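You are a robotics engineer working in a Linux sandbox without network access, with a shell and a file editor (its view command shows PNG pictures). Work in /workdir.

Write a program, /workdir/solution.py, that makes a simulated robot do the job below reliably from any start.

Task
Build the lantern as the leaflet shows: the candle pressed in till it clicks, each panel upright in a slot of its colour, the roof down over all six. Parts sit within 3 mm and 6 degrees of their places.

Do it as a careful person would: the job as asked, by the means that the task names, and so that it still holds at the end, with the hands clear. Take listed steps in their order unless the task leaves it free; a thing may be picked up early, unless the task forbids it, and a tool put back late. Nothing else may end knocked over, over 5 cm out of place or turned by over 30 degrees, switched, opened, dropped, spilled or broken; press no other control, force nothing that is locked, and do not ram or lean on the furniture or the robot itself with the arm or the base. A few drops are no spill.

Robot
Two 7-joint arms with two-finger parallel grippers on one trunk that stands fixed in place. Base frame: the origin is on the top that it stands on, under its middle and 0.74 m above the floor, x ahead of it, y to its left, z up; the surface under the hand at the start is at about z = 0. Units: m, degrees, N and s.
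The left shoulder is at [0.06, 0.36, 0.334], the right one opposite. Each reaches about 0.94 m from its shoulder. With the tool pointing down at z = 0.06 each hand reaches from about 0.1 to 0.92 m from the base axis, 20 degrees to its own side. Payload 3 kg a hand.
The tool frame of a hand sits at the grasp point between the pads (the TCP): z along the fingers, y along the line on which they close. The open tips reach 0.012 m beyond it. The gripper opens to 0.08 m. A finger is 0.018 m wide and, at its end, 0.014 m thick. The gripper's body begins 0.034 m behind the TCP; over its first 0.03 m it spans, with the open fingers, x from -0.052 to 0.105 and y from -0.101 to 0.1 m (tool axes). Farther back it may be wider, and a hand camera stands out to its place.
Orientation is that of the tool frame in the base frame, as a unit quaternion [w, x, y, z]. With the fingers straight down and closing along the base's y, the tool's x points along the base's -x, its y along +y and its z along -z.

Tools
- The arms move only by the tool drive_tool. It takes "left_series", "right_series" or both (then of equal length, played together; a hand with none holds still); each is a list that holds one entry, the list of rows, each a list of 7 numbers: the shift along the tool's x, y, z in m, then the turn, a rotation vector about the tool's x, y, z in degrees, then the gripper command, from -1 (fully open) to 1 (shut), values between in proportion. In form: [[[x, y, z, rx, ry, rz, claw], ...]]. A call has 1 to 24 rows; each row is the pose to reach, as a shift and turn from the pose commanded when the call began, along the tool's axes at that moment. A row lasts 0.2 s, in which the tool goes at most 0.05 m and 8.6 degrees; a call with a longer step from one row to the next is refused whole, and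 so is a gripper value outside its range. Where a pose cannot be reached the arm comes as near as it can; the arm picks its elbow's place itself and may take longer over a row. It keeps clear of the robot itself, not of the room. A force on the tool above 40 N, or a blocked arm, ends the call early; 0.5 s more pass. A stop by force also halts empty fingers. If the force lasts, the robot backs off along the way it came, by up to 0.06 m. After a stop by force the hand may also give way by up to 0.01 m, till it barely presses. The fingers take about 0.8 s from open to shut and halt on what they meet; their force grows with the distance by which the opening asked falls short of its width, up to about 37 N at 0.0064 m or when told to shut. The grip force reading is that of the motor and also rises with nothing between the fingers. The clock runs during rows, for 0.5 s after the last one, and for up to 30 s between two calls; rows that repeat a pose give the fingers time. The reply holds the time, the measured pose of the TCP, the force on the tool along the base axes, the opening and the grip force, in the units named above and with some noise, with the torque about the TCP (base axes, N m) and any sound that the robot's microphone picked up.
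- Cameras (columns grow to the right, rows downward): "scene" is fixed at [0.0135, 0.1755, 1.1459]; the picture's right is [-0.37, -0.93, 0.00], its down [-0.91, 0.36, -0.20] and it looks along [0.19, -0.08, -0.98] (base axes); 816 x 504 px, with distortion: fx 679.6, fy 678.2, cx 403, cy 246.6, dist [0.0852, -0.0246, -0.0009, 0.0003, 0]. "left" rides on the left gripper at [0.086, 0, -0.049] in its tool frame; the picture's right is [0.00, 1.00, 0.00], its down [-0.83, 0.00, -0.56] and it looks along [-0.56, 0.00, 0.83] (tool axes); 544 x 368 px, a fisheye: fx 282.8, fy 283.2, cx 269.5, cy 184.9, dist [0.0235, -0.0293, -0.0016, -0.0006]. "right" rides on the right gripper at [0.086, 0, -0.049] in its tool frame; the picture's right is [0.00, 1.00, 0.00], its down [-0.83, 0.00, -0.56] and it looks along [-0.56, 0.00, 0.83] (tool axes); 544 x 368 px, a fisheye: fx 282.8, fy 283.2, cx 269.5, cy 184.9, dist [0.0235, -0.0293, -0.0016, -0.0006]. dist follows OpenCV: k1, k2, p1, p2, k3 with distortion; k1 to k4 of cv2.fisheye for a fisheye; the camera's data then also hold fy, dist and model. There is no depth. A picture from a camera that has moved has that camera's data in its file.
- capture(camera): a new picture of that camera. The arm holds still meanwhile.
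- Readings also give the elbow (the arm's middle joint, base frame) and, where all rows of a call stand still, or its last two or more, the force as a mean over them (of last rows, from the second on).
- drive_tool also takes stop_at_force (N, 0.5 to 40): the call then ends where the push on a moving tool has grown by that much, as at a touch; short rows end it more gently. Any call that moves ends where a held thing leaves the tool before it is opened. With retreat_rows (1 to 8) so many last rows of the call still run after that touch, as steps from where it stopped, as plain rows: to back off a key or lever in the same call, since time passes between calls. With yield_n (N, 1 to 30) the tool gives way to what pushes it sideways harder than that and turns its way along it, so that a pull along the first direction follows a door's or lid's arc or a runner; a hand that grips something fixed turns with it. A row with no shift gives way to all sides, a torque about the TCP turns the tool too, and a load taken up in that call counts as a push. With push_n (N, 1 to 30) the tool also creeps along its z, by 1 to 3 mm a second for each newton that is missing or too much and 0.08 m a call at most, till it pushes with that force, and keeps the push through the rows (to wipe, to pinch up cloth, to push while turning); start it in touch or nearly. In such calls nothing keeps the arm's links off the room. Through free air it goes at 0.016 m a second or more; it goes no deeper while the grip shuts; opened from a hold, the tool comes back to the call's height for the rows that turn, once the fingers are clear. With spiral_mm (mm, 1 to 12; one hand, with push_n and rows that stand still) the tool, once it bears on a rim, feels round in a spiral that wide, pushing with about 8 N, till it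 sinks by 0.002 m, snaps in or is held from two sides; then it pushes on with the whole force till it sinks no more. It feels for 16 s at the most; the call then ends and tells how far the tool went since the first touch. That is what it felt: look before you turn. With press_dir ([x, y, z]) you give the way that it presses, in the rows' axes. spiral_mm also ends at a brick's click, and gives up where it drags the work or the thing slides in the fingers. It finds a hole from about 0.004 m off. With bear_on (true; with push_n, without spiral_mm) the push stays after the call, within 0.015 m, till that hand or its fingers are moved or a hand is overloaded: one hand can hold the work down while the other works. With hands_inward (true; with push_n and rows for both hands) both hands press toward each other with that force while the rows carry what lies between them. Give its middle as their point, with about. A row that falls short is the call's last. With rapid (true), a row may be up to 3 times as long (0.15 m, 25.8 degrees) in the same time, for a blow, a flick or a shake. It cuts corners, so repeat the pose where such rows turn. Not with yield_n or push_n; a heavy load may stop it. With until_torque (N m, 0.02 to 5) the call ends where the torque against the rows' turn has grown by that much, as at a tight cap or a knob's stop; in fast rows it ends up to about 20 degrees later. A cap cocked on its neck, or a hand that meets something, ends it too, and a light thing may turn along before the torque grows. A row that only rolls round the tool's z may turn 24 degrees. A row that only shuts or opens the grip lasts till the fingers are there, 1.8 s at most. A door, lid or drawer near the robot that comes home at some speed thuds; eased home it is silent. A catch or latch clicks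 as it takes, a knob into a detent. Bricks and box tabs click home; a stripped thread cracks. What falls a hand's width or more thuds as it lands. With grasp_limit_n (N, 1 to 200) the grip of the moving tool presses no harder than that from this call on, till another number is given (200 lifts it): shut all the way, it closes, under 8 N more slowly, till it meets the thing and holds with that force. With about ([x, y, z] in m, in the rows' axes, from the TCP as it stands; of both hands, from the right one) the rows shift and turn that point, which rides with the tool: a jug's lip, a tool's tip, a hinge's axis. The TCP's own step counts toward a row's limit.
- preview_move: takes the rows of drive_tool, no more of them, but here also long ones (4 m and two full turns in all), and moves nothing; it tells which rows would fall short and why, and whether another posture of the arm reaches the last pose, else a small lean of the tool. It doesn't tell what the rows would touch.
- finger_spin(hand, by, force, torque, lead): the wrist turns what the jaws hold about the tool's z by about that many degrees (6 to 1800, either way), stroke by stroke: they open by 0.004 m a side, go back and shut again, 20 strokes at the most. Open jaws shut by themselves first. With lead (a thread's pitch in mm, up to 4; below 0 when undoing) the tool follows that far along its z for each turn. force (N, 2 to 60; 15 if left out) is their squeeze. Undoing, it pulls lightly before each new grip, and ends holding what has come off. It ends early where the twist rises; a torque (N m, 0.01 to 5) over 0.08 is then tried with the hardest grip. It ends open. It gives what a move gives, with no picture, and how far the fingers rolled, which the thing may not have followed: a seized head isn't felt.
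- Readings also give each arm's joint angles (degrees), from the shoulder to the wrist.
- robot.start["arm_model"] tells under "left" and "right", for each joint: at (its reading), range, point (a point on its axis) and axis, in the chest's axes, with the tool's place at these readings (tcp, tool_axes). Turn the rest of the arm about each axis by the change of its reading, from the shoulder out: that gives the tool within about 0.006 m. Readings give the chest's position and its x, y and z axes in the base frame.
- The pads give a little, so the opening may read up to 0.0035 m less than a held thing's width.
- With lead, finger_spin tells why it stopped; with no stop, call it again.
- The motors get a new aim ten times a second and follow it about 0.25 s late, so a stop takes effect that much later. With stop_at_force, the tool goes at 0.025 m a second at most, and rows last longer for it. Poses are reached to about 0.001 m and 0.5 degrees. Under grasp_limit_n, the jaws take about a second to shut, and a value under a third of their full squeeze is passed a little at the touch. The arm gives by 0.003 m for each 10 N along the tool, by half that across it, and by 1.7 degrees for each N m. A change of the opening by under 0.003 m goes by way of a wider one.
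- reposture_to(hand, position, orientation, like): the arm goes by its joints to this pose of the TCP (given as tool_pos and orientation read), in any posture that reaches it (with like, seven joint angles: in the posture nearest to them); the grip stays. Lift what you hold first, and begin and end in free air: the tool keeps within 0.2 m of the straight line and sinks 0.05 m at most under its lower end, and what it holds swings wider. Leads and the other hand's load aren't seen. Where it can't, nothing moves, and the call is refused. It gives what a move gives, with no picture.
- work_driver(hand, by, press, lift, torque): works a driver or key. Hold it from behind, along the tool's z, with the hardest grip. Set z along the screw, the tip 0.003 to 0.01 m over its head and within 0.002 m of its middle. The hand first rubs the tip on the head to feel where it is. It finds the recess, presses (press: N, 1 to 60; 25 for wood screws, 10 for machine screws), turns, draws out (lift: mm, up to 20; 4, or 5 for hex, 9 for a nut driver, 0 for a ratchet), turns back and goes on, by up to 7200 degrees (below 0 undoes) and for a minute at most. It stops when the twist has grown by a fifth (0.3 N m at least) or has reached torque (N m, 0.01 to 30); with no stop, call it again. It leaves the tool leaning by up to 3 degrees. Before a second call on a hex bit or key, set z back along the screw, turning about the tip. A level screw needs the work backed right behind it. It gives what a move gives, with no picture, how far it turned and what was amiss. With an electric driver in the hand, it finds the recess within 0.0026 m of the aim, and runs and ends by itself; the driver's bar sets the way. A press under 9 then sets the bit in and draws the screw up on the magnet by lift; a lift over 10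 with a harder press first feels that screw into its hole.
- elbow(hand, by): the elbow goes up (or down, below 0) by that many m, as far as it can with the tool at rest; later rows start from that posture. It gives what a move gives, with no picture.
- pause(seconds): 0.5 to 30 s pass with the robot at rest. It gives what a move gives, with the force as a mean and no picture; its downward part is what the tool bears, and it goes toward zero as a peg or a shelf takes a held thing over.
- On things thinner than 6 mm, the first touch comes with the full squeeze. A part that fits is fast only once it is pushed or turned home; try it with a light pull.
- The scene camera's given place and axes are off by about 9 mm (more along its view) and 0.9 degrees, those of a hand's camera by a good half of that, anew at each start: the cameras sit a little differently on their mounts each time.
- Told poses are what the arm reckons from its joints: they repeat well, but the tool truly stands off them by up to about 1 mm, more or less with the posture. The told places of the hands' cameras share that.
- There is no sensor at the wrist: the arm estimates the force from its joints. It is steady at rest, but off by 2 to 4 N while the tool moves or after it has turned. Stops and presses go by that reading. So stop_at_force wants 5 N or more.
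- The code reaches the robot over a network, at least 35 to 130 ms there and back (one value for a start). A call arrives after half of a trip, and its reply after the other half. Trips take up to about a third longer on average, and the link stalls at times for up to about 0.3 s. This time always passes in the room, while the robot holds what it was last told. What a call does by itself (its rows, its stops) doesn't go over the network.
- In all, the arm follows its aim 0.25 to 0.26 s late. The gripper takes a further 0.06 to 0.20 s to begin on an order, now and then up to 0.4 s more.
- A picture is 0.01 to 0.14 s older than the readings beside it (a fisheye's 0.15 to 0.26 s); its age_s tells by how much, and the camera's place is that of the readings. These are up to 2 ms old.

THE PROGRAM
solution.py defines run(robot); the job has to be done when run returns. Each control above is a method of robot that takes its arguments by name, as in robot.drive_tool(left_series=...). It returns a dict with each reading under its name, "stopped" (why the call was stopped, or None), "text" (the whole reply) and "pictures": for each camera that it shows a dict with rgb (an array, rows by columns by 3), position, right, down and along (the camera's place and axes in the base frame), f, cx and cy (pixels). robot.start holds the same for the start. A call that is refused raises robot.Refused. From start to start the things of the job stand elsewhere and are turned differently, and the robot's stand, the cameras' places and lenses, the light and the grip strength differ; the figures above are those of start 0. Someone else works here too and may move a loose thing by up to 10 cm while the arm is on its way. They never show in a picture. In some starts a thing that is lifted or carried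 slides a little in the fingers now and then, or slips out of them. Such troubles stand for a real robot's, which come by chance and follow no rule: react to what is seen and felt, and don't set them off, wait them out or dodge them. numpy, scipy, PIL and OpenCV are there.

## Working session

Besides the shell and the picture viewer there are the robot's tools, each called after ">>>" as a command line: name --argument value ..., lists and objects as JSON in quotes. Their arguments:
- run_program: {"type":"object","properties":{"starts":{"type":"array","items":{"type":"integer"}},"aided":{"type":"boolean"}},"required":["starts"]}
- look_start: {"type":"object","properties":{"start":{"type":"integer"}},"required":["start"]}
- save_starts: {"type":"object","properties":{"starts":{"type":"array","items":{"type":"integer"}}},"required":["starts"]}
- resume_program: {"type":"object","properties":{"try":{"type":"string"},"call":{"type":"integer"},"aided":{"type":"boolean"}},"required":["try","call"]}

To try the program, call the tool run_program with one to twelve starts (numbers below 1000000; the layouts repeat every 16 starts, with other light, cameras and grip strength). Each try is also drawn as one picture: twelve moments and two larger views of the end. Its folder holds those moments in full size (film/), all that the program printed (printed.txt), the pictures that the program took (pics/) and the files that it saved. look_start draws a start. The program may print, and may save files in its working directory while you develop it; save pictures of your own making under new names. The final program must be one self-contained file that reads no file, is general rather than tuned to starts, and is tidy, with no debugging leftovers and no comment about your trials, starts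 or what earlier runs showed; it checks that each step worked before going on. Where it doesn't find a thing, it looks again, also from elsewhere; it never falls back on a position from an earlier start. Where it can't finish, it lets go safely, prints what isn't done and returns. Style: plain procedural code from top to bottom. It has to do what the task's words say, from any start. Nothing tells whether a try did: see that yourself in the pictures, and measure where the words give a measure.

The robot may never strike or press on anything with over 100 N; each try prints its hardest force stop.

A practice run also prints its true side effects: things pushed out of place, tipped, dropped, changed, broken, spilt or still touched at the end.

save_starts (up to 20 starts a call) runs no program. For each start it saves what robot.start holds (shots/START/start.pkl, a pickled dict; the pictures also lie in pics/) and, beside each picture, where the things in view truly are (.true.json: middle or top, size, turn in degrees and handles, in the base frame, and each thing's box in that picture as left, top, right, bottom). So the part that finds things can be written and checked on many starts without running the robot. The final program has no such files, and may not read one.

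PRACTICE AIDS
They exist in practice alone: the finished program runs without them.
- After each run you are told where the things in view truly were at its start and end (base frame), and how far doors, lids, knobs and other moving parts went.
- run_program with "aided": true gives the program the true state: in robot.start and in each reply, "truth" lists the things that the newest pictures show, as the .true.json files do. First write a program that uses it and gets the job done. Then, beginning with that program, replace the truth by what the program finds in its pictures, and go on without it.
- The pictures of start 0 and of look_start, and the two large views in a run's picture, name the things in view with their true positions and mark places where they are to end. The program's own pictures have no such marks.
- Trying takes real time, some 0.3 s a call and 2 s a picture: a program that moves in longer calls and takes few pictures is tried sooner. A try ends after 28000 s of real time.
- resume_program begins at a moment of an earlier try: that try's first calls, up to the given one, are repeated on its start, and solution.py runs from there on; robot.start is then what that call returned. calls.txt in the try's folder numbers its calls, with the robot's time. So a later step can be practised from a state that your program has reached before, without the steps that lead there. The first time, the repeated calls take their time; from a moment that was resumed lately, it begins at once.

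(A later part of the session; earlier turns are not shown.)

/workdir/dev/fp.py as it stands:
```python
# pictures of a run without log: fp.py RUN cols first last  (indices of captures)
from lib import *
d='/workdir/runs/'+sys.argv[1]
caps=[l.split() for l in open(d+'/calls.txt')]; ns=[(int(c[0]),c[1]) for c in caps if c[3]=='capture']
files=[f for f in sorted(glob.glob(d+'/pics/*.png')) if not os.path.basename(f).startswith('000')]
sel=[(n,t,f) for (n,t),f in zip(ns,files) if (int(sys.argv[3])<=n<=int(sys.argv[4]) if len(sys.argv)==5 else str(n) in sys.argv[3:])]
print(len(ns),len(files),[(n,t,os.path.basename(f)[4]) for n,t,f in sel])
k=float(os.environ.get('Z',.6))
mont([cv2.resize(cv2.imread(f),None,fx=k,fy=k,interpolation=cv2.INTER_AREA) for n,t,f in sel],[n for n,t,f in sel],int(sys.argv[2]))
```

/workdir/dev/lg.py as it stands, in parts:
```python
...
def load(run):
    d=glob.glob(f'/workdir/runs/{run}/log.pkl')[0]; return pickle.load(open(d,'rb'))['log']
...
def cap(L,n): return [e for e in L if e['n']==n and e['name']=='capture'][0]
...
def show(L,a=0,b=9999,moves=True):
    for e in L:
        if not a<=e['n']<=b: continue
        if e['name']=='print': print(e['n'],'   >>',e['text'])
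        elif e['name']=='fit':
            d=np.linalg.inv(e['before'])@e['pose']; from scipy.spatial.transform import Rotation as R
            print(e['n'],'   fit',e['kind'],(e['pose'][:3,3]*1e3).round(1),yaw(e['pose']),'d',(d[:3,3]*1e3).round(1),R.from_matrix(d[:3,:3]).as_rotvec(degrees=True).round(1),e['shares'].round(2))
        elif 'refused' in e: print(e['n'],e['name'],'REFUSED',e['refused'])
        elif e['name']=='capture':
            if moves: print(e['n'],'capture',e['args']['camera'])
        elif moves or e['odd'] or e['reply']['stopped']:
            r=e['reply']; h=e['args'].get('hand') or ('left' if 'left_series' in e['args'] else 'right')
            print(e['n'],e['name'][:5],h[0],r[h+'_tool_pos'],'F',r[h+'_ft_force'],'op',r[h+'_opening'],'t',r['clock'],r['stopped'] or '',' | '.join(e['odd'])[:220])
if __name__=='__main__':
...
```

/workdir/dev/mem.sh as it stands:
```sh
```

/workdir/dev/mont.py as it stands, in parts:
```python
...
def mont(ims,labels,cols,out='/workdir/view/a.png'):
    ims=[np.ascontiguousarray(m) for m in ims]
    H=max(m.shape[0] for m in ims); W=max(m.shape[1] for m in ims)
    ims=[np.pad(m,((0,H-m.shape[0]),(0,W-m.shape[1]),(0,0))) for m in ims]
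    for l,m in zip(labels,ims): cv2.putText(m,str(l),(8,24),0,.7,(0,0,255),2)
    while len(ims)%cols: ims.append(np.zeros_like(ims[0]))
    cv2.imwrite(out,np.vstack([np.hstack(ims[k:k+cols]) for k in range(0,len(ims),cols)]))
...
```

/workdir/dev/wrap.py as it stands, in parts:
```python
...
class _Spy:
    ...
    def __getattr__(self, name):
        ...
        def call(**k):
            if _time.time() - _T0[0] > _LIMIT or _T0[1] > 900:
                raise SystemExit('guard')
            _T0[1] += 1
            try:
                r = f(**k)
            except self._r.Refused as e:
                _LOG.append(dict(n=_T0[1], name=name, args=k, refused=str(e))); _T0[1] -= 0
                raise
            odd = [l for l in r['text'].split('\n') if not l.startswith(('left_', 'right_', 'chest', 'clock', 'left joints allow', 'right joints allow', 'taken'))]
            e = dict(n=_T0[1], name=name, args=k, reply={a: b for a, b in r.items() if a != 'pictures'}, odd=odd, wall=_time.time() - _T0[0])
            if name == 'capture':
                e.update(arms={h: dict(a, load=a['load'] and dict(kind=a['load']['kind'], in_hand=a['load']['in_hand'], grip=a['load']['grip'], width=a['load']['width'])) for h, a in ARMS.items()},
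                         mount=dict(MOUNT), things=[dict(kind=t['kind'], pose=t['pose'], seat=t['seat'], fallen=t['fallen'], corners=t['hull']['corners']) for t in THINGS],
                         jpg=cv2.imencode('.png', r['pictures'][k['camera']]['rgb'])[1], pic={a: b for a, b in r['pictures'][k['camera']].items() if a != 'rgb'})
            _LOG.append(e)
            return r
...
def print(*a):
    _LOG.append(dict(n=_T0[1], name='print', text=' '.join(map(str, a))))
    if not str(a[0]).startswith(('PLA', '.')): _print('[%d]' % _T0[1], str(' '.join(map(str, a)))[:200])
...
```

```bash
cd /workdir/dev; cat /tmp/a0.txt | cut -c1-150; awk '{print $3}' /tmp/a1.txt | sort | uniq -c; ls ../runs/039_start18; cat ../runs/039_start18/printed.txt; tail -5 ../runs/039_start18/calls.txt; python lg.py 039_start30 92 210 | grep -v repos | cut -c1-190
```

```text
5 0 draw 0 [ 0.354 -0.108] 6 {'ends': 42, 'good': 21, 'use': ('right', 0, 0.15, 0, 'tilt', 20, 3.5)}
7 0 none 1 [ 0.169 -0.148] 74 {'ends': 237, 'good': 34}
15 0 none 1 [ 0.298 -0.107] 185 {'ends': 387, 'good': 0}
0 1 draw 0 [0.451 0.097] 4 {'ends': 23, 'good': 7, 'use': ('right', 0, 0.06, 0, 'tilt', 0, 3.5)}
8 1 draw 1 [ 0.14  -0.026] 16 {'ends': 52, 'good': 13, 'use': ('right', 0, 0.12, 0, 'tilt', 38, 3.2)}
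14 1 pick 1 [0.16  0.053] 7 {'ends': 0, 'good': 0}
15 1 none 1 [ 0.13  -0.244] 13 {'ends': 41, 'good': 7}
9 2 none 1 [ 0.119 -0.095] 7 {'ends': 0, 'good': 0}
1 3 pick 1 [0.23  0.047] 5 {'ends': 0, 'good': 0}
6 4 draw 1 [0.458 0.054] 171 {'ends': 56, 'good': 6, 'use': ('right', 0, 0.18, 0, 'tilt', 0, 0.2)}
9 4 none 1 [ 0.115 -0.091] 8 {'ends': 0, 'good': 0}
0 5 none 1 [0.315 0.14 ] 44 {'ends': 71, 'good': 21}
1 5 pick 1 [0.18  0.248] 2 {'ends': 0, 'good': 0}
4 5 none 1 [0.126 0.166] 43 {'ends': 189, 'good': 3}
9 5 none 1 [ 0.053 -0.18 ] 3 {'ends': 0, 'good': 0}
2 6 draw 0 [0.188 0.244] 7 {'ends': 94, 'good': 16, 'use': ('right', 0, 0.06, 0, 'tilt', 0, 1.9)}
      3 
      2 Found
      1 convert
     12 draw
      1 if
      1 invalid
      3 line
      1 none
      1 recent
      1 thing,
calls.txt
film
film.png
pics
printed.txt
solution.py
[108] the pink panel slipped out of the fingers
158 294.7 s pause
159 294.8 s capture
160 296.6 s reposture_to
161 297.7 s pause
162 297.9 s capture
92 drive r [0.2301, 0.0791, 0.2602] F [-0.4, 1.0, -0.6] op 0.0041 t 183.1  head pan, tilt: [-16.5, 63.9]
92    >> the orange panel slipped out of the fingers
93 drive l [0.2915, 0.7819, 0.2577] F [1.3, 0.7, -2.4] op 0.0797 t 185.0  head pan, tilt: [-16.5, 63.9]
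99 pause r [0.2301, -0.7771, 0.292] F [-0.3, 1.2, -3.8] op 0.0041 t 198.2  head pan, tilt: [-16.5, 63.9]
100 capture left
102 pause r [0.23, -0.7772, 0.292] F [0.3, 2.7, -3.2] op 0.0041 t 201.6  head pan, tilt: [-16.5, 63.9]
103 capture left
105 pause r [0.2299, -0.7773, 0.292] F [-0.1, 2.0, -4.0] op 0.0041 t 204.8  head pan, tilt: [-16.5, 63.9]
106 capture left
107 drive r [0.2291, -0.7778, 0.2915] F [0.8, 3.2, -3.9] op 0.0799 t 207.1  head pan, tilt: [-16.5, 63.9]
112 pause r [0.3601, -0.5405, 0.3598] F [-0.1, -0.7, -2.0] op 0.0799 t 217.3  head pan, tilt: [-16.5, 63.9]
113 capture right
115 pause r [0.3803, -0.22, 0.3604] F [-0.1, -0.8, -2.9] op 0.0799 t 220.6  head pan, tilt: [-16.5, 63.9]
116 capture right
118 pause r [0.3001, 0.0402, 0.3595] F [1.4, 1.0, -1.6] op 0.0799 t 223.9  head pan, tilt: [-16.5, 63.9]
119 capture right
124 pause r [0.2302, -0.777, 0.2917] F [-0.5, 1.3, -2.8] op 0.0799 t 237.3  head pan, tilt: [-16.5, 63.9]
125 capture left
128 pause r [0.2301, -0.7771, 0.2916] F [0.3, 1.9, -2.4] op 0.0799 t 241.9  head pan, tilt: [-16.5, 63.9]
129 capture left
131 pause r [0.23, -0.7771, 0.2916] F [-0.9, 2.4, -2.9] op 0.0799 t 244.8  head pan, tilt: [-16.5, 63.9]
132 capture left
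137 pause r [0.4008, -0.4393, 0.3599] F [-0.2, -1.1, -1.9] op 0.0799 t 254.6  head pan, tilt: [-16.5, 63.9]
138 capture right
141 pause r [0.4001, -0.0994, 0.3599] F [-0.4, -0.3, -2.1] op 0.0799 t 259.4  head pan, tilt: [-16.5, 63.9]
142 capture right
144 pause r [0.2509, -0.0699, 0.3602] F [1.7, 0.2, -4.3] op 0.0799 t 262.4  head pan, tilt: [-16.5, 63.9]
145 capture right
145    fit ['base'] [ 220.1 -118.3    0. ] 127.1 d [-3.5  2.5  0. ] [-0.   0.   1.1] [0.33 0.7  0.62 0.71 0.55 0.69 0.7  0.77 0.76 0.68 0.5  0.71]
145    fit ['roof'] [ 358.7 -455.7   -0. ] 43.0 d [-2.  -3.2 -0. ] [ 0. -0.  1.] [0.   0.84 1.   1.   0.99 0.94 0.   0.97 0.98 1.   0.99 0.97]
145    fit ['holder'] [226.3 158.8  -0. ] 100.9 d [-6.7  3.2 -0. ] [-0.   0.  -1.1] [0.54 0.6  0.6  0.62 0.53 0.59 0.54 0.59 0.56 0.55 0.46 0.58]
145    fit ['holder'] [433.9  70.8   0. ] 100.5 d [ 4.7 -0.9  0. ] [ 0.   0.  -1.5] [0.53 0.51 0.52 0.41 0.48 0.49 0.58 0.46 0.5  0.44 0.47 0.47]
145    fit ['green'] [417.4 154.7   6.1] 100.4 d [-0.6  0.8  0.1] [ 0.4  0.1 -0.2] [0.3  0.79 0.54 0.   0.67 0.91 0.34 0.85 0.95 0.   0.75 0.78]
145    fit ['green'] [226.2 158.4   6. ] 100.9 d [-1.6  0.2 -0. ] [ 0.1  0.1 -0. ] [0.41 0.8  0.53 0.   0.45 0.55 0.55 0.62 0.67 0.   0.43 0.74]
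145    fit ['pink'] [431.4  70.2   6.1] 100.6 d [1.1 2.5 0.1] [1.5 0.1 0. ] [0.44 0.61 0.95 0.   0.64 0.93 0.63 0.89 0.95 0.22 0.66 0.94]
145    fit ['pink'] [243.1  74.    6.1] 101.1 d [-0.3 -0.5  0.1] [-0.1  0.   0.2] [0.23 0.69 0.66 0.   0.43 0.66 0.47 0.69 0.92 0.   0.64 0.53]
145    fit ['orange'] [448.1 -13.9   6.1] 100.8 d [0.4 1.4 0.1] [0.8 0.  0.3] [0.   0.62 0.97 0.61 0.86 1.   0.   0.76 0.89 0.7  0.97 0.98]
145    >> PLAN examine orange [0.184 0.062 0.006]
150 pause r [0.2301, -0.7772, 0.2919] F [-0.5, 1.1, -3.6] op 0.0799 t 285.1  head pan, tilt: [-16.5, 63.9]
151 capture left
153 pause r [0.2301, -0.7773, 0.2919] F [-0.5, 0.6, -3.4] op 0.0799 t 290.9  head pan, tilt: [-16.5, 63.9]
154 capture left
157 pause r [0.2301, -0.7773, 0.2919] F [-0.2, 1.6, -3.8] op 0.0799 t 299.7  head pan, tilt: [-16.5, 63.9]
158 capture left
158    fit ['orange'] [183.4  61.1   2.5] 9.9 d [-0.8 -3.1 -2.1] [-1.1  0.2 -3.4] [0.91 0.89 0.84]
158    >> PLAN orange [ 0.448 -0.014] left 0.2
159 drive l [0.1889, -0.0019, 0.1631] F [2.1, -1.2, -2.0] op 0.0235 t 331.3  head pan, tilt: [-16.5, 63.9]
161 drive l [0.4216, -0.019, 0.1516] F [0.4, -0.7, 1.8] op 0.0235 t 339.9  head pan, tilt: [-16.5, 63.9]
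162 pause r [0.2301, -0.7773, 0.2919] F [-0.5, 1.3, -4.2] op 0.0799 t 341.1  head pan, tilt: [-16.5, 63.9]
163 capture left
163    fit ['orange'] [449.8 -14.2   6.1] 100.2 d [-0.5 -1.6  0. ] [-0.7 -0.  -0.6] [0.92]
164 drive l [0.4507, -0.0137, 0.1374] F [-1.2, 0.6, 0.3] op 0.0235 t 343.6  head pan, tilt: [-16.5, 63.9]
165 drive l [0.4505, -0.0141, 0.1066] F [1.5, -1.7, 0.7] op 0.0235 t 345.8  head pan, tilt: [-16.5, 63.9]
166 drive l [0.4504, -0.0141, 0.1066] F [1.6, -1.1, 0.7] op 0.0035 t 347.0  head pan, tilt: [-16.5, 63.9]
167 drive l [0.4499, -0.0146, 0.1373] F [1.4, -1.1, -3.1] op 0.0032 t 348.4  head pan, tilt: [-16.5, 63.9]
168 drive l [0.4219, -0.0194, 0.2462] F [2.2, -0.6, -2.3] op 0.0032 t 350.0  head pan, tilt: [-16.5, 63.9]
171 drive l [0.2106, -0.0386, 0.1522] F [-0.8, 1.2, 0.9] op 0.0032 t 360.2  head pan, tilt: [-16.5, 63.9]
172 pause r [0.2914, -0.7816, 0.2574] F [-1.3, 0.9, -2.6] op 0.0799 t 361.3  head pan, tilt: [-16.5, 63.9]
173 capture left
173    fit ['orange'] [210.4 -38.9  51.3] 6.9 d [-0.  -0.1  0. ] [-0.1  0.   0. ] [0.38]
173    fit ['orange'] [212.7 -38.9  40. ] 6.9 d [-0.  -0.3  0. ] [-0.1 -0.   0. ] [0.44]
173    >> .held orange [ 0.0023 -0.0004 -0.0113] 1.3
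173    fit ['base'] [ 220.  -118.3    0. ] 127.2 d [ 0.   0.1 -0. ] [-0.  0.  0.] [0.77]
174 drive l [0.2138, -0.0662, 0.1475] F [0.5, 1.3, -0.6] op 0.0032 t 363.7  head pan, tilt: [-16.5, 63.9]
175 drive l [0.2126, -0.0667, 0.1399] F [1.2, -2.1, 0.3] op 0.0032 t 365.0  head pan, tilt: [-16.5, 63.9]
176 drive l [0.2141, -0.0673, 0.1357] F [-0.4, 0.4, 1.2] op 0.0032 t 366.5 stopped in row 4 (left hand): the force on the tool changed by as much as was asked; the commanded pose now lies on
177 drive l [0.2143, -0.0669, 0.1356] F [0.6, 1.2, -0.9] op 0.0032 t 367.7 stopped in row 3 (left hand): the force on the tool changed by as much as was asked; the commanded pose now lies on
178 drive l [0.2129, -0.067, 0.1479] F [1.1, 0.0, -1.8] op 0.0032 t 368.5  head pan, tilt: [-16.5, 63.9]
179 drive l [0.2106, -0.0383, 0.1629] F [-2.7, -1.0, 0.7] op 0.0032 t 370.7  head pan, tilt: [-16.5, 63.9]
180 pause r [0.2914, -0.7816, 0.2574] F [-0.7, 1.4, -2.9] op 0.0799 t 371.8  head pan, tilt: [-16.5, 63.9]
181 capture left
181    fit ['orange'] [208.6 -38.9  61.8] 7.3 d [-0.  -0.5  0. ] [-0.1  0.   0. ] [0.42]
181    fit ['orange'] [215.3 -38.7  48.4] 7.3 d [ 0.  -0.6  0. ] [-0.2 -0.   0. ] [0.46]
181    >> .held orange [ 0.0046 -0.0007 -0.0021] 2.6
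181    fit ['base'] [ 220.2 -118.4    0. ] 127.2 d [-0.2 -0.1 -0. ] [-0.  0. -0.] [0.74]
182 drive l [0.2138, -0.0664, 0.1504] F [1.1, 2.0, 0.7] op 0.0032 t 374.3  head pan, tilt: [-16.5, 63.9]
183 drive l [0.215, -0.0658, 0.142] F [0.3, 0.0, 0.9] op 0.0032 t 375.6  head pan, tilt: [-16.5, 63.9]
184 drive l [0.2153, -0.0661, 0.1342] F [-1.1, -0.6, 1.2] op 0.0032 t 377.4 stopped in row 6 (left hand): the force on the tool changed by as much as was asked; the commanded pose now lies o
185 drive l [0.2154, -0.0666, 0.1341] F [0.5, 0.3, 0.7] op 0.0032 t 378.6 stopped in row 3 (left hand): the force on the tool changed by as much as was asked; the commanded pose now lies on 
186 drive l [0.2145, -0.0659, 0.1507] F [0.9, 0.5, -3.2] op 0.0032 t 379.7  head pan, tilt: [-16.5, 63.9]
187 drive l [0.2115, -0.0385, 0.1653] F [1.4, -1.9, 0.5] op 0.0032 t 381.7  head pan, tilt: [-16.5, 63.9]
188 pause r [0.2915, -0.7816, 0.2574] F [-0.8, 0.9, -2.7] op 0.0799 t 382.8  head pan, tilt: [-16.5, 63.9]
189 capture left
189    fit ['orange'] [204.6 -39.4  64.4] 7.4 d [-0.  -0.4  0. ] [-0.1  0.   0. ] [0.46]
189    fit ['orange'] [216.3 -38.5  48.6] 7.3 d [ 0.  -0.7  0. ] [-0.2 -0.   0. ] [0.45]
189    >> .held orange [ 0.0056  0.     -0.0021] 3.3
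189    fit ['base'] [ 220.1 -117.9   -0. ] 127.2 d [ 0.5 -0.2 -0. ] [-0.  0.  0.] [0.73]
190 drive l [0.2147, -0.0653, 0.1531] F [-0.6, 3.1, 1.1] op 0.0032 t 385.3  head pan, tilt: [-16.5, 63.9]
191 drive l [0.2156, -0.0649, 0.1434] F [-0.9, -1.5, -1.0] op 0.0032 t 386.7  head pan, tilt: [-16.5, 63.9]
192 drive l [0.2158, -0.0661, 0.1333] F [0.6, 0.7, 1.1] op 0.0032 t 388.5 stopped in row 6 (left hand): the force on the tool changed by as much as was asked; the commanded pose now lies on 
193 drive l [0.2165, -0.0657, 0.1329] F [-0.2, -0.8, 0.6] op 0.0032 t 389.7 stopped in row 3 (left hand): the force on the tool changed by as much as was asked; the commanded pose now lies o
194 drive l [0.2155, -0.0649, 0.153] F [-0.1, -2.4, -1.9] op 0.0032 t 390.8  head pan, tilt: [-16.5, 63.9]
195 drive l [0.212, -0.0383, 0.1668] F [0.0, -0.4, 1.0] op 0.0032 t 392.8  head pan, tilt: [-16.5, 63.9]
196 pause r [0.2914, -0.7816, 0.2574] F [-1.2, 1.0, -3.4] op 0.0799 t 393.9  head pan, tilt: [-16.5, 63.9]
197 capture left
197    fit ['orange'] [199.3 -39.7  66.5] 7.4 d [-0.  -0.1  0. ] [-0.  0.  0.] [0.44]
197    fit ['orange'] [216.7 -38.2  47.8] 7.4 d [ 0.  -0.9  0. ] [-0.2 -0.   0. ] [0.41]
197    >> .held orange [ 0.007   0.0001 -0.0023] 4.1
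197    fit ['base'] [ 219.5 -116.6   -0. ] 127.9 d [ 1.3 -0.3 -0. ] [-0.   0.   0.6] [0.75]
198 drive l [0.2157, -0.0639, 0.1553] F [-0.8, 2.3, 0.7] op 0.0032 t 396.4  head pan, tilt: [-16.5, 63.9]
199 drive l [0.2161, -0.0631, 0.1468] F [-0.8, 0.7, 0.5] op 0.0032 t 397.8  head pan, tilt: [-16.5, 63.9]
200 drive l [0.2169, -0.0643, 0.1315] F [1.2, -1.9, 0.3] op 0.0032 t 400.0 stopped in row 8 (left hand): the force on the tool changed by as much as was asked; the commanded pose now lies on
201 drive l [0.2155, -0.0641, 0.1316] F [1.1, -0.9, -0.3] op 0.0151 t 401.0  head pan, tilt: [-16.5, 63.9]
202 drive l [0.2125, -0.0644, 0.1368] F [0.4, -2.0, -0.7] op 0.0151 t 402.1  head pan, tilt: [-16.5, 63.9]
203 drive l [0.2094, -0.0378, 0.1525] F [1.9, -2.5, -0.7] op 0.0151 t 403.1  head pan, tilt: [-16.5, 63.9]
204 pause r [0.2916, -0.782, 0.2575] F [-1.0, 0.6, -2.2] op 0.0799 t 404.2  head pan, tilt: [-16.5, 63.9]
205 capture left
205    fit ['base'] [ 219.5 -116.2   -0. ] 127.7 d [ 0.4 -0.3 -0. ] [-0.   0.  -0.1] [0.69]
205    fit ['orange'] [211.2 -64.6  15.5] 7.7 d [-1.4  0.   9.5] [-0.  -0.2 -0. ] [0.11]
205    >> the orange panel did not stay in its place
206 drive l [0.2096, -0.0366, 0.3004] F [0.7, -1.6, -1.8] op 0.0151 t 406.5  head pan, tilt: [-16.5, 63.9]
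207 drive l [0.2095, -0.0367, 0.3002] F [1.1, -1.3, -2.1] op 0.0797 t 407.9  head pan, tilt: [-16.5, 63.9]
210 pause r [0.2917, -0.7819, 0.2575] F [-0.5, 0.2, -2.0] op 0.0799 t 413.4  head pan, tilt: [-16.5, 63.9]
```

```bash
cd /workdir/dev; sed -i "s/'right joints allow', 'taken'/'right joints allow', 'taken', 'head pan'/" wrap.py; sed -i "s/' | '.join(e\['odd'\])\[:220\]/' | '.join(o for o in e['odd'] if not o.startswith('head'))[:220]/" lg.py; python lg.py 039_start30 206 900 | grep -E ">>" | cut -c1-120 | head -60; python lg.py 039_start30 pics 3 158 173 197 205
```

```text
255    >> PLAN examine orange [ 0.255 -0.021  0.003]
264    >> PLAN examine orange [0.183 0.063 0.006]
277    >> PLAN pick orange left [-0.    -0.01   0.045] 0.054
293    >> .held orange [ 0.     -0.0019  0.0001] 2.4
305    >> .held orange [-0.0102 -0.0006 -0.0048] 6.3
313    >> .held orange [-0.0131  0.0001 -0.0028] 7.8
321    >> the orange panel did not stay in its place
374    >> PLAN examine orange [ 0.246 -0.017  0.003]
383    >> PLAN examine orange [0.183 0.062 0.005]
396    >> PLAN pick orange right [0.    0.01  0.045] 0.054
413    >> the right arm refused to move: it found no way there; nothing moved
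419    >> .held orange [-0.     -0.0001 -0.0004] 0.1
432    >> .held orange [-0.0061  0.0006 -0.0017] 3.5
440    >> .held orange [-0.008   0.0007 -0.003 ] 4.7
448    >> .held orange [-0.0089 -0.0003 -0.0034] 5.4
456    >> the orange panel did not stay in its place
507    >> PLAN examine orange [ 0.249 -0.032  0.025]
516    >> PLAN examine orange [0.184 0.064 0.003]
529    >> PLAN pick orange right [0.    0.01  0.015] 0.054
547    >> .held orange [-0.0001 -0.0001  0.0006] 1.2
560    >> .held orange [-0.0077  0.0014 -0.0014] 4.4
568    >> .held orange [-0.0082 -0.0003 -0.0026] 4.8
576    >> .held orange [-0.0098 -0.0003 -0.0034] 5.9
584    >> the orange panel did not stay in its place
635    >> PLAN examine orange [ 0.192 -0.013  0.011]
645    >> PLAN examine orange [0.184 0.066 0.007]
660    >> PLAN draw orange left 0 to [ 0.274 -0.022] 97
668    >> PLAN examine orange [ 0.274 -0.022  0.002]
681    >> PLAN pick orange right [-0.    -0.01   0.045] 0.054
694    >> the right arm refused to move: it found no way there; nothing moved
699    >> .held orange [ 0.0002 -0.0029  0.0015] 4.1
712    >> .held orange [ 0.014  -0.0011 -0.0043] 8.0
720    >> .held orange [ 0.016   0.0004 -0.0047] 9.6
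728    >> the orange panel did not stay in its place
779    >> PLAN examine orange [0.215 0.027 0.023]
792    >> PLAN examine orange [0.188 0.071 0.006]
801    >> PLAN draw orange left 0 to [0.271 0.002] 67
810    >> PLAN examine orange [0.271 0.002 0.002]
824    >> PLAN draw orange left 0 to [ 0.288 -0.009] 68
834    >> PLAN examine orange [ 0.288 -0.009  0.002]
847    >> PLAN pick orange right [-0.    -0.01   0.045] 0.054
861    >> the right arm refused to move: it found no way there; nothing moved
864    >> the right arm refused to move: it found no way there; nothing moved
866    >> the right arm refused to move: it found no way there; nothing moved
872    >> .held orange [0.0001 0.0001 0.0008] 0.5
884    >> .held orange [ 0.0122 -0.0015 -0.0028] 6.9
892    >> .held orange [ 0.0142  0.0005 -0.0038] 8.4
900    >> the orange panel did not stay in its place
```

View /workdir/view/a.png

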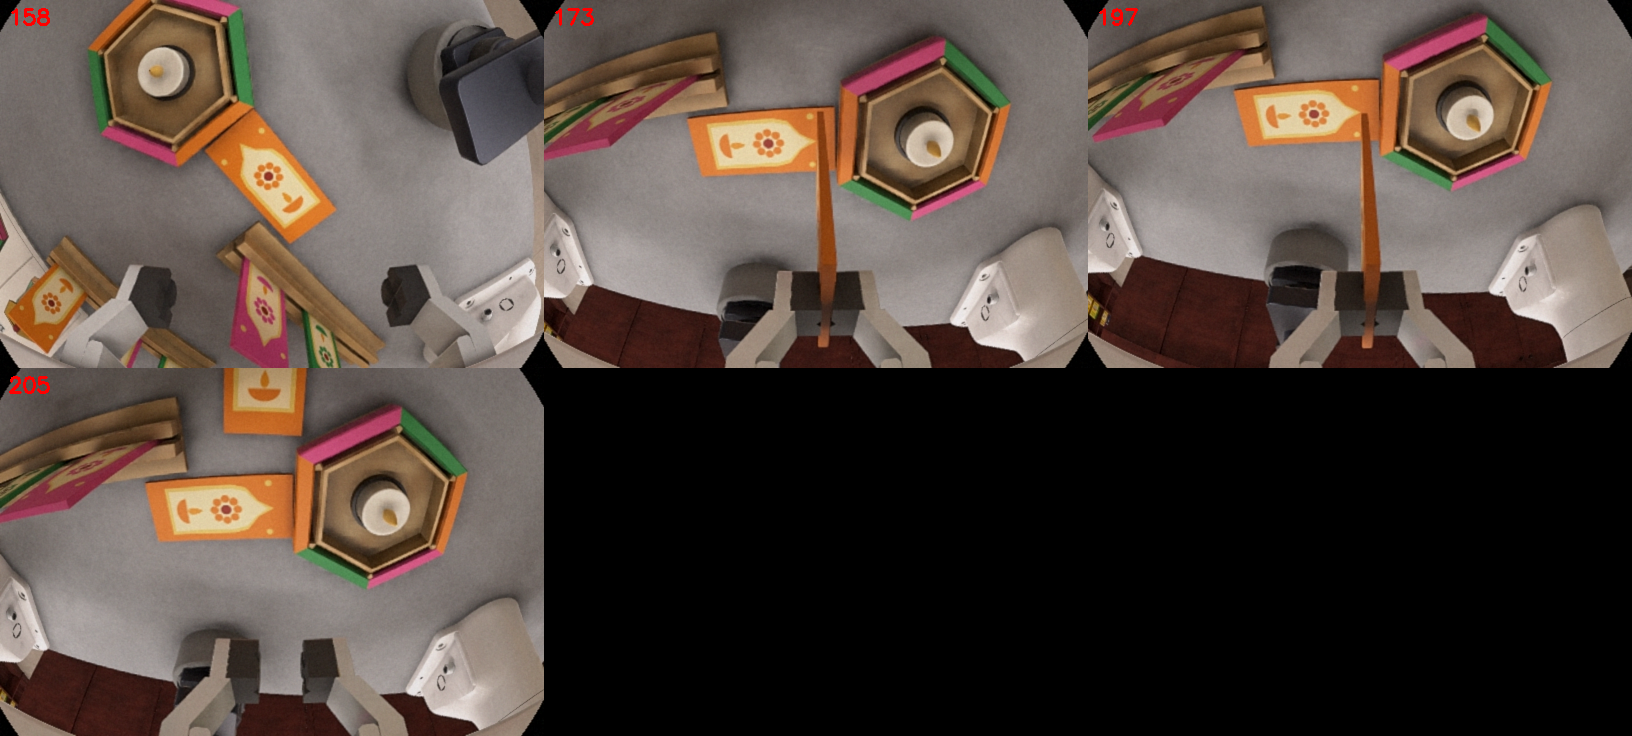

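```bash
cd /workdir/dev; cat mem.sh; free -m; cat /sys/fs/cgroup/memory.max /sys/fs/cgroup/memory.events /sys/fs/cgroup/memory.peak 2>/dev/null; dmesg 2>/dev/null | tail -5; cat /tmp/a1.txt | tail -22 | cut -c1-170; ls -la --time-style=full-iso ../runs/039_start18 ../runs/039_start18/pics | tail -12; Z=1 python fp.py 039_start18 3 140 162
```

```text
               total        used        free      shared  buff/cache   available
Mem:            3984         350        3248          13         615        3634
Swap:              0           0           0
12 0 draw 0 [ 0.404 -0.079] 12 {'ends': 79, 'good': 21, 'use': ('left', 0, 0.1, 0, 'tilt', 0, 1.0)}
1 1 draw 0 [0.209 0.099] 8 {'ends': 32, 'good': 5, 'use': ('right', 0, 0.02, 0, 'tilt', 0, 0.6)}
2 1 draw 0 [ 0.358 -0.049] 10 {'ends': 61, 'good': 21, 'use': ('left', 0, 0.06, 0, 'tilt', 0, 0.6)}
6 1 draw 0 [ 0.285 -0.061] 6 {'ends': 40, 'good': 21, 'use': ('left', 0, 0.08, 0, 'tilt', 20, 4.1)}
10 1 draw 0 [0.346 0.02 ] 7 {'ends': 42, 'good': 21, 'use': ('right', 0, 0.04, 0, 'tilt', 0, 0.5)}
12 1 draw 0 [ 0.306 -0.049] 8 {'ends': 53, 'good': 21, 'use': ('right', 0, 0.02, 0, 'tilt', 20, 0.5)}
13 1 draw 0 [ 0.251 -0.089] 19 {'ends': 36, 'good': 21, 'use': ('right', 0, 0.04, 0, 'tilt', 20, 0.2)}
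0 2 draw 0 [ 0.336 -0.098] 9 {'ends': 32, 'good': 21, 'use': ('left', 0, 0.02, 0, 'tilt', 0, 0.6)}
2 2 draw 0 [0.375 0.037] 9 {'ends': 41, 'good': 21, 'use': ('left', 0, 0.12, 0, 'tilt', 20, 0.4)}
/workdir/dev/p3.py:7: RuntimeWarning: invalid value encountered in arccos
  info['use']=(hand,opening,float(round(S.distance(path[-1]@thing['pose'],thing['pose']),2)),round(S.yaw_of(path[-1])),'tilt',round(np.degrees(np.arccos(-tools[k,2,2]))),
Traceback (most recent call last):
  File "/workdir/dev/p3.py", line 15, in <module>
    try: r='pick' if ro(p,p['pose'],placing) else S.draw_clear(None,p,placing) or 'none'
                                                  ~~~~~~~~~~~~^^^^^^^^^^^^^^^^
  File "/tmp/S.py", line 1468, in draw_clear
    draw_along(robot, hand, thing, path, usable[hand], opening)
    ~~~~~~~~~~^^^^^^^^^^^^^^^^^^^^^^^^^^^^^^^^^^^^^^^^^^^^^^^^^
  File "/workdir/dev/p3.py", line 7, in draw_along
    info['use']=(hand,opening,float(round(S.distance(path[-1]@thing['pose'],thing['pose']),2)),round(S.yaw_of(path[-1])),'tilt',round(np.degrees(np.arccos(-tools[k,2,2]))
                                                                                                                                ~~~~~^^^^^^^^^^^^^^^^^^^^^^^^^^^^^^^^^^^^^
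ValueError: cannot convert float NaN to integer
-rw-r--r-- 1 agent agent    275 1970-01-01 00:00:00.000000000 +0000 173_left.json
-rw-r--r-- 1 agent agent 284790 1970-01-01 00:00:00.000000000 +0000 173_left.png
-rw-r--r-- 1 agent agent    274 1970-01-01 00:00:00.000000000 +0000 177_left.json
-rw-r--r-- 1 agent agent 294610 1970-01-01 00:00:00.000000000 +0000 177_left.png
-rw-r--r-- 1 agent agent    272 1970-01-01 00:00:00.000000000 +0000 180_left.json
-rw-r--r-- 1 agent agent 298205 1970-01-01 00:00:00.000000000 +0000 180_left.png
-rw-r--r-- 1 agent agent    274 1970-01-01 00:00:00.000000000 +0000 187_right.json
-rw-r--r-- 1 agent agent 311410 1970-01-01 00:00:00.000000000 +0000 187_right.png
-rw-r--r-- 1 agent agent    272 1970-01-01 00:00:00.000000000 +0000 191_right.json
-rw-r--r-- 1 agent agent 314993 1970-01-01 00:00:00.000000000 +0000 191_right.png
-rw-r--r-- 1 agent agent    270 1970-01-01 00:00:00.000000000 +0000 194_right.json
-rw-r--r-- 1 agent agent 320088 1970-01-01 00:00:00.000000000 +0000 194_right.png
30 30 [(142, '270.6', 'l'), (146, '275.6', 'l'), (149, '279.4', 'l'), (155, '289.4', 'r'), (159, '294.8', 'r'), (162, '297.9', 'r')]
```

View /workdir/view/a.png

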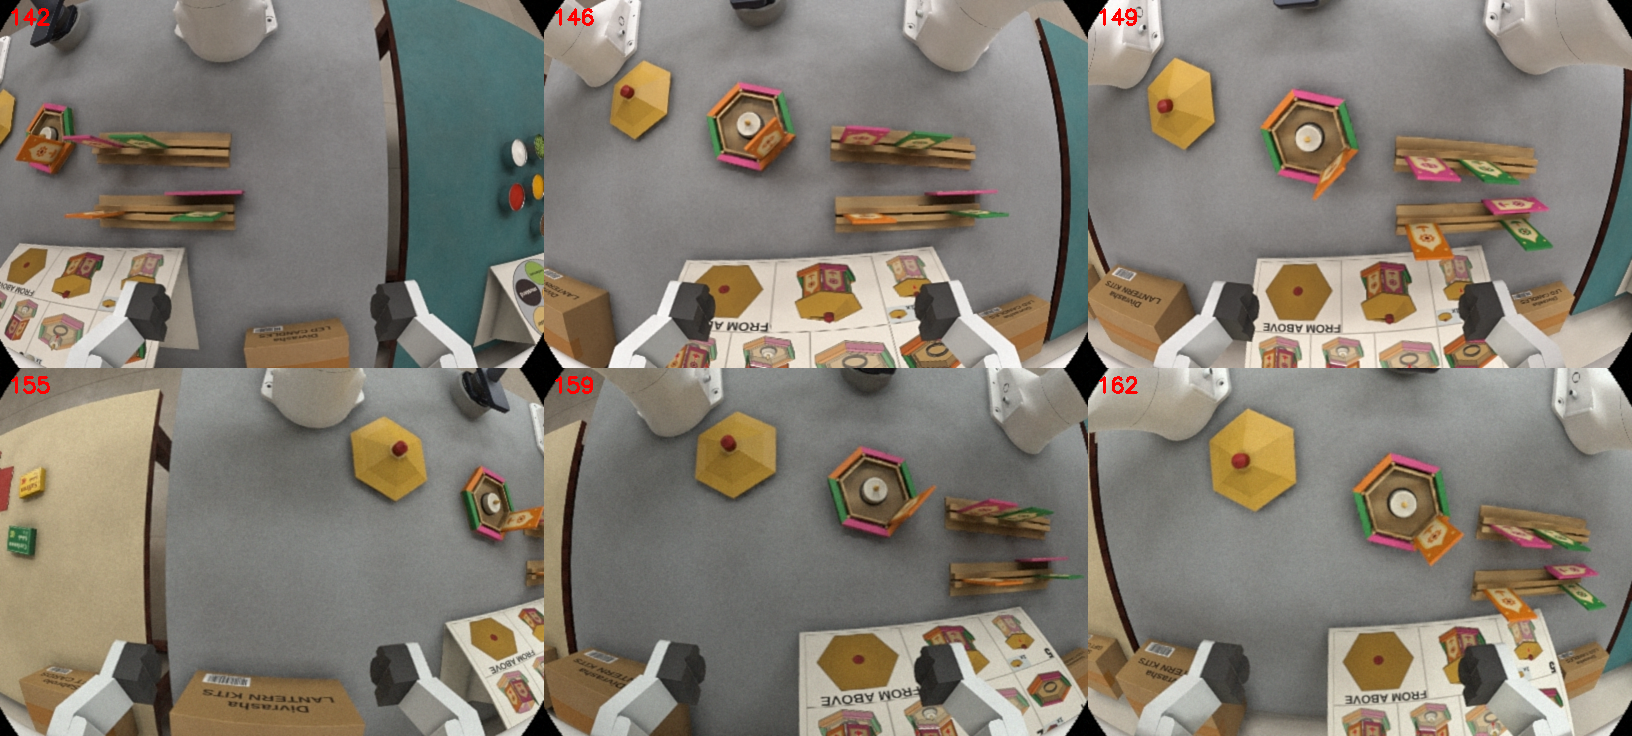

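```bash
cd /workdir/dev; for r in 16 23; do python lg.py 039_start$r 100 470 | grep -E ">> (PLAN (ex|dr|pi)|[^P.])|fit \['(orange|pink)'\].*\[[0-9. ]+ [0-9. ]+ [0-9.]+\]$" | grep -vE "\] \[[0-9.]+ *\]$" | cut -c1-150 | head -24; done; python - <<'EOF'
from lg import *
out=[];names=[]
for r in (16,23):
    L=load(f'039_start{r}'); ns=[e['n'] for e in L if e['name']=='fit' and len(e['shares'])==3]; caps=[e['n'] for e in L if e['name']=='capture']
    print(r,ns); k=caps.index(ns[-1])
    for n in caps[k-2:k+1]: out.append(cv2.imdecode(cap(L,n)['jpg'],1)[:,:,::-1]); names.append(n)
mont(out,names,3)
EOF
```

```text
100    >> forced drop orange 0.58 [0.352 0.133 0.258]
102    >> the orange panel slipped out of the fingers
128    fit ['pink'] [375.6 339.5   6.1] 92.2 d [-8.7  0.2  0.1] [0.1 0.  0.4] [0.72 0.75 0.67 0.   0.   0.72]
128    fit ['pink'] [265.1 201.8   6. ] 80.3 d [ 0.3 -2.1  0. ] [-1.   0.   0.7] [0.88 0.48 0.53 0.   0.46 0.72]
128    fit ['orange'] [377.9 238.5   6. ] 91.1 d [9.5 1.1 0. ] [-4.6  0.  -0.7] [0.11 0.45 0.07 0.   0.13 0.11]
128    fit ['orange'] [294.7 371.5   6. ] 79.7 d [ 3.6 -0.4  0. ] [-0.2 -0.   0.1] [0.55 0.76 0.19 0.   0.8  0.14]
128    >> PLAN examine orange [0.345 0.201 0.017]
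142    fit ['orange'] [346.8 199.5  14.9] 1.7 d [-2.   1.1 -1.9] [-0.6  0.1 -1.4] [0.93 0.67 0.95]
171    >> PLAN pink [0.376 0.34 ] right 0.2
219    >> PLAN pink [0.265 0.202] right 0.2
271    >> neither hand can get the orange panel
296    >> PLAN examine orange [0.346 0.199 0.016]
309    fit ['orange'] [346.5 199.4  14.7] 2.5 d [-1.7  0.8 -0.5] [-0.3  1.5 -1.7] [0.93 0.6  0.97]
309    >> neither hand can get the orange panel
364    >> the orange panel is not where it was
393    fit ['orange'] [380.4 240.1   6. ] 92.8 d [-16.   -0.5   0. ] [-3.9 -0.   0.2] [0.11 0.22 0.02 0.   0.39 0.05]
393    >> PLAN examine orange [0.347 0.199 0.016]
406    fit ['orange'] [346.4 199.3  14.6] -177.5 d [ 0.7 -0.8  1. ] [ 0.  -0.8 -2. ] [0.92 0.6  0.96]
406    >> neither hand can get the orange panel
455    >> PLAN examine orange [0.347 0.2   0.016]
468    fit ['orange'] [346.5 199.4  14.7] -177.5 d [ 1.8 -1.3 -0.2] [-0.6 -1.4 -1. ] [0.94 0.62 0.96]
468    >> neither hand can get the orange panel
100    >> PLAN pink [0.171 0.024] left 0.4
114    >> forced drop pink 0.44 [ 0.228 -0.069  0.256]
116    >> the pink panel slipped out of the fingers
166    fit ['pink'] [368.1 128.4   6. ] 90.0 d [-1.6  0.8  0. ] [ 0.5 -0.1 -0.7] [0.49 0.72 0.61 0.   0.43 0.86 0.56 0.93 0.98 0.   0.67 0.77]
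166    >> PLAN examine pink [ 0.206 -0.101  0.028]
176    fit ['pink'] [ 230.7 -106.    49.9] 164.9 d [-0.1  1.5  3.2] [ 0.5 -0.4 -1. ] [0.3  0.36 0.39]
176    >> PLAN pink [0.368 0.128] left 0.4
288    >> neither hand can get the pink panel
341    >> PLAN examine pink [ 0.199 -0.09   0.013]
351    fit ['pink'] [199.5 -89.5  14.9] -21.0 d [-0.  -1.2 -1.4] [-0.4  0.   2. ] [0.86 0.77 0.82]
351    >> neither hand can get the pink panel
402    >> PLAN examine pink [ 0.199 -0.09   0.014]
412    fit ['pink'] [199.2 -89.4  13.8] -20.9 d [ 0.8 -0.2 -1.4] [ 0.  -0.3  1.2] [0.83 0.81 0.82]
412    >> neither hand can get the pink panel
463    >> PLAN examine pink [ 0.199 -0.09   0.013]
16 [142, 309, 406, 468, 505, 567]
23 [176, 351, 412, 473, 534, 595, 656]
```

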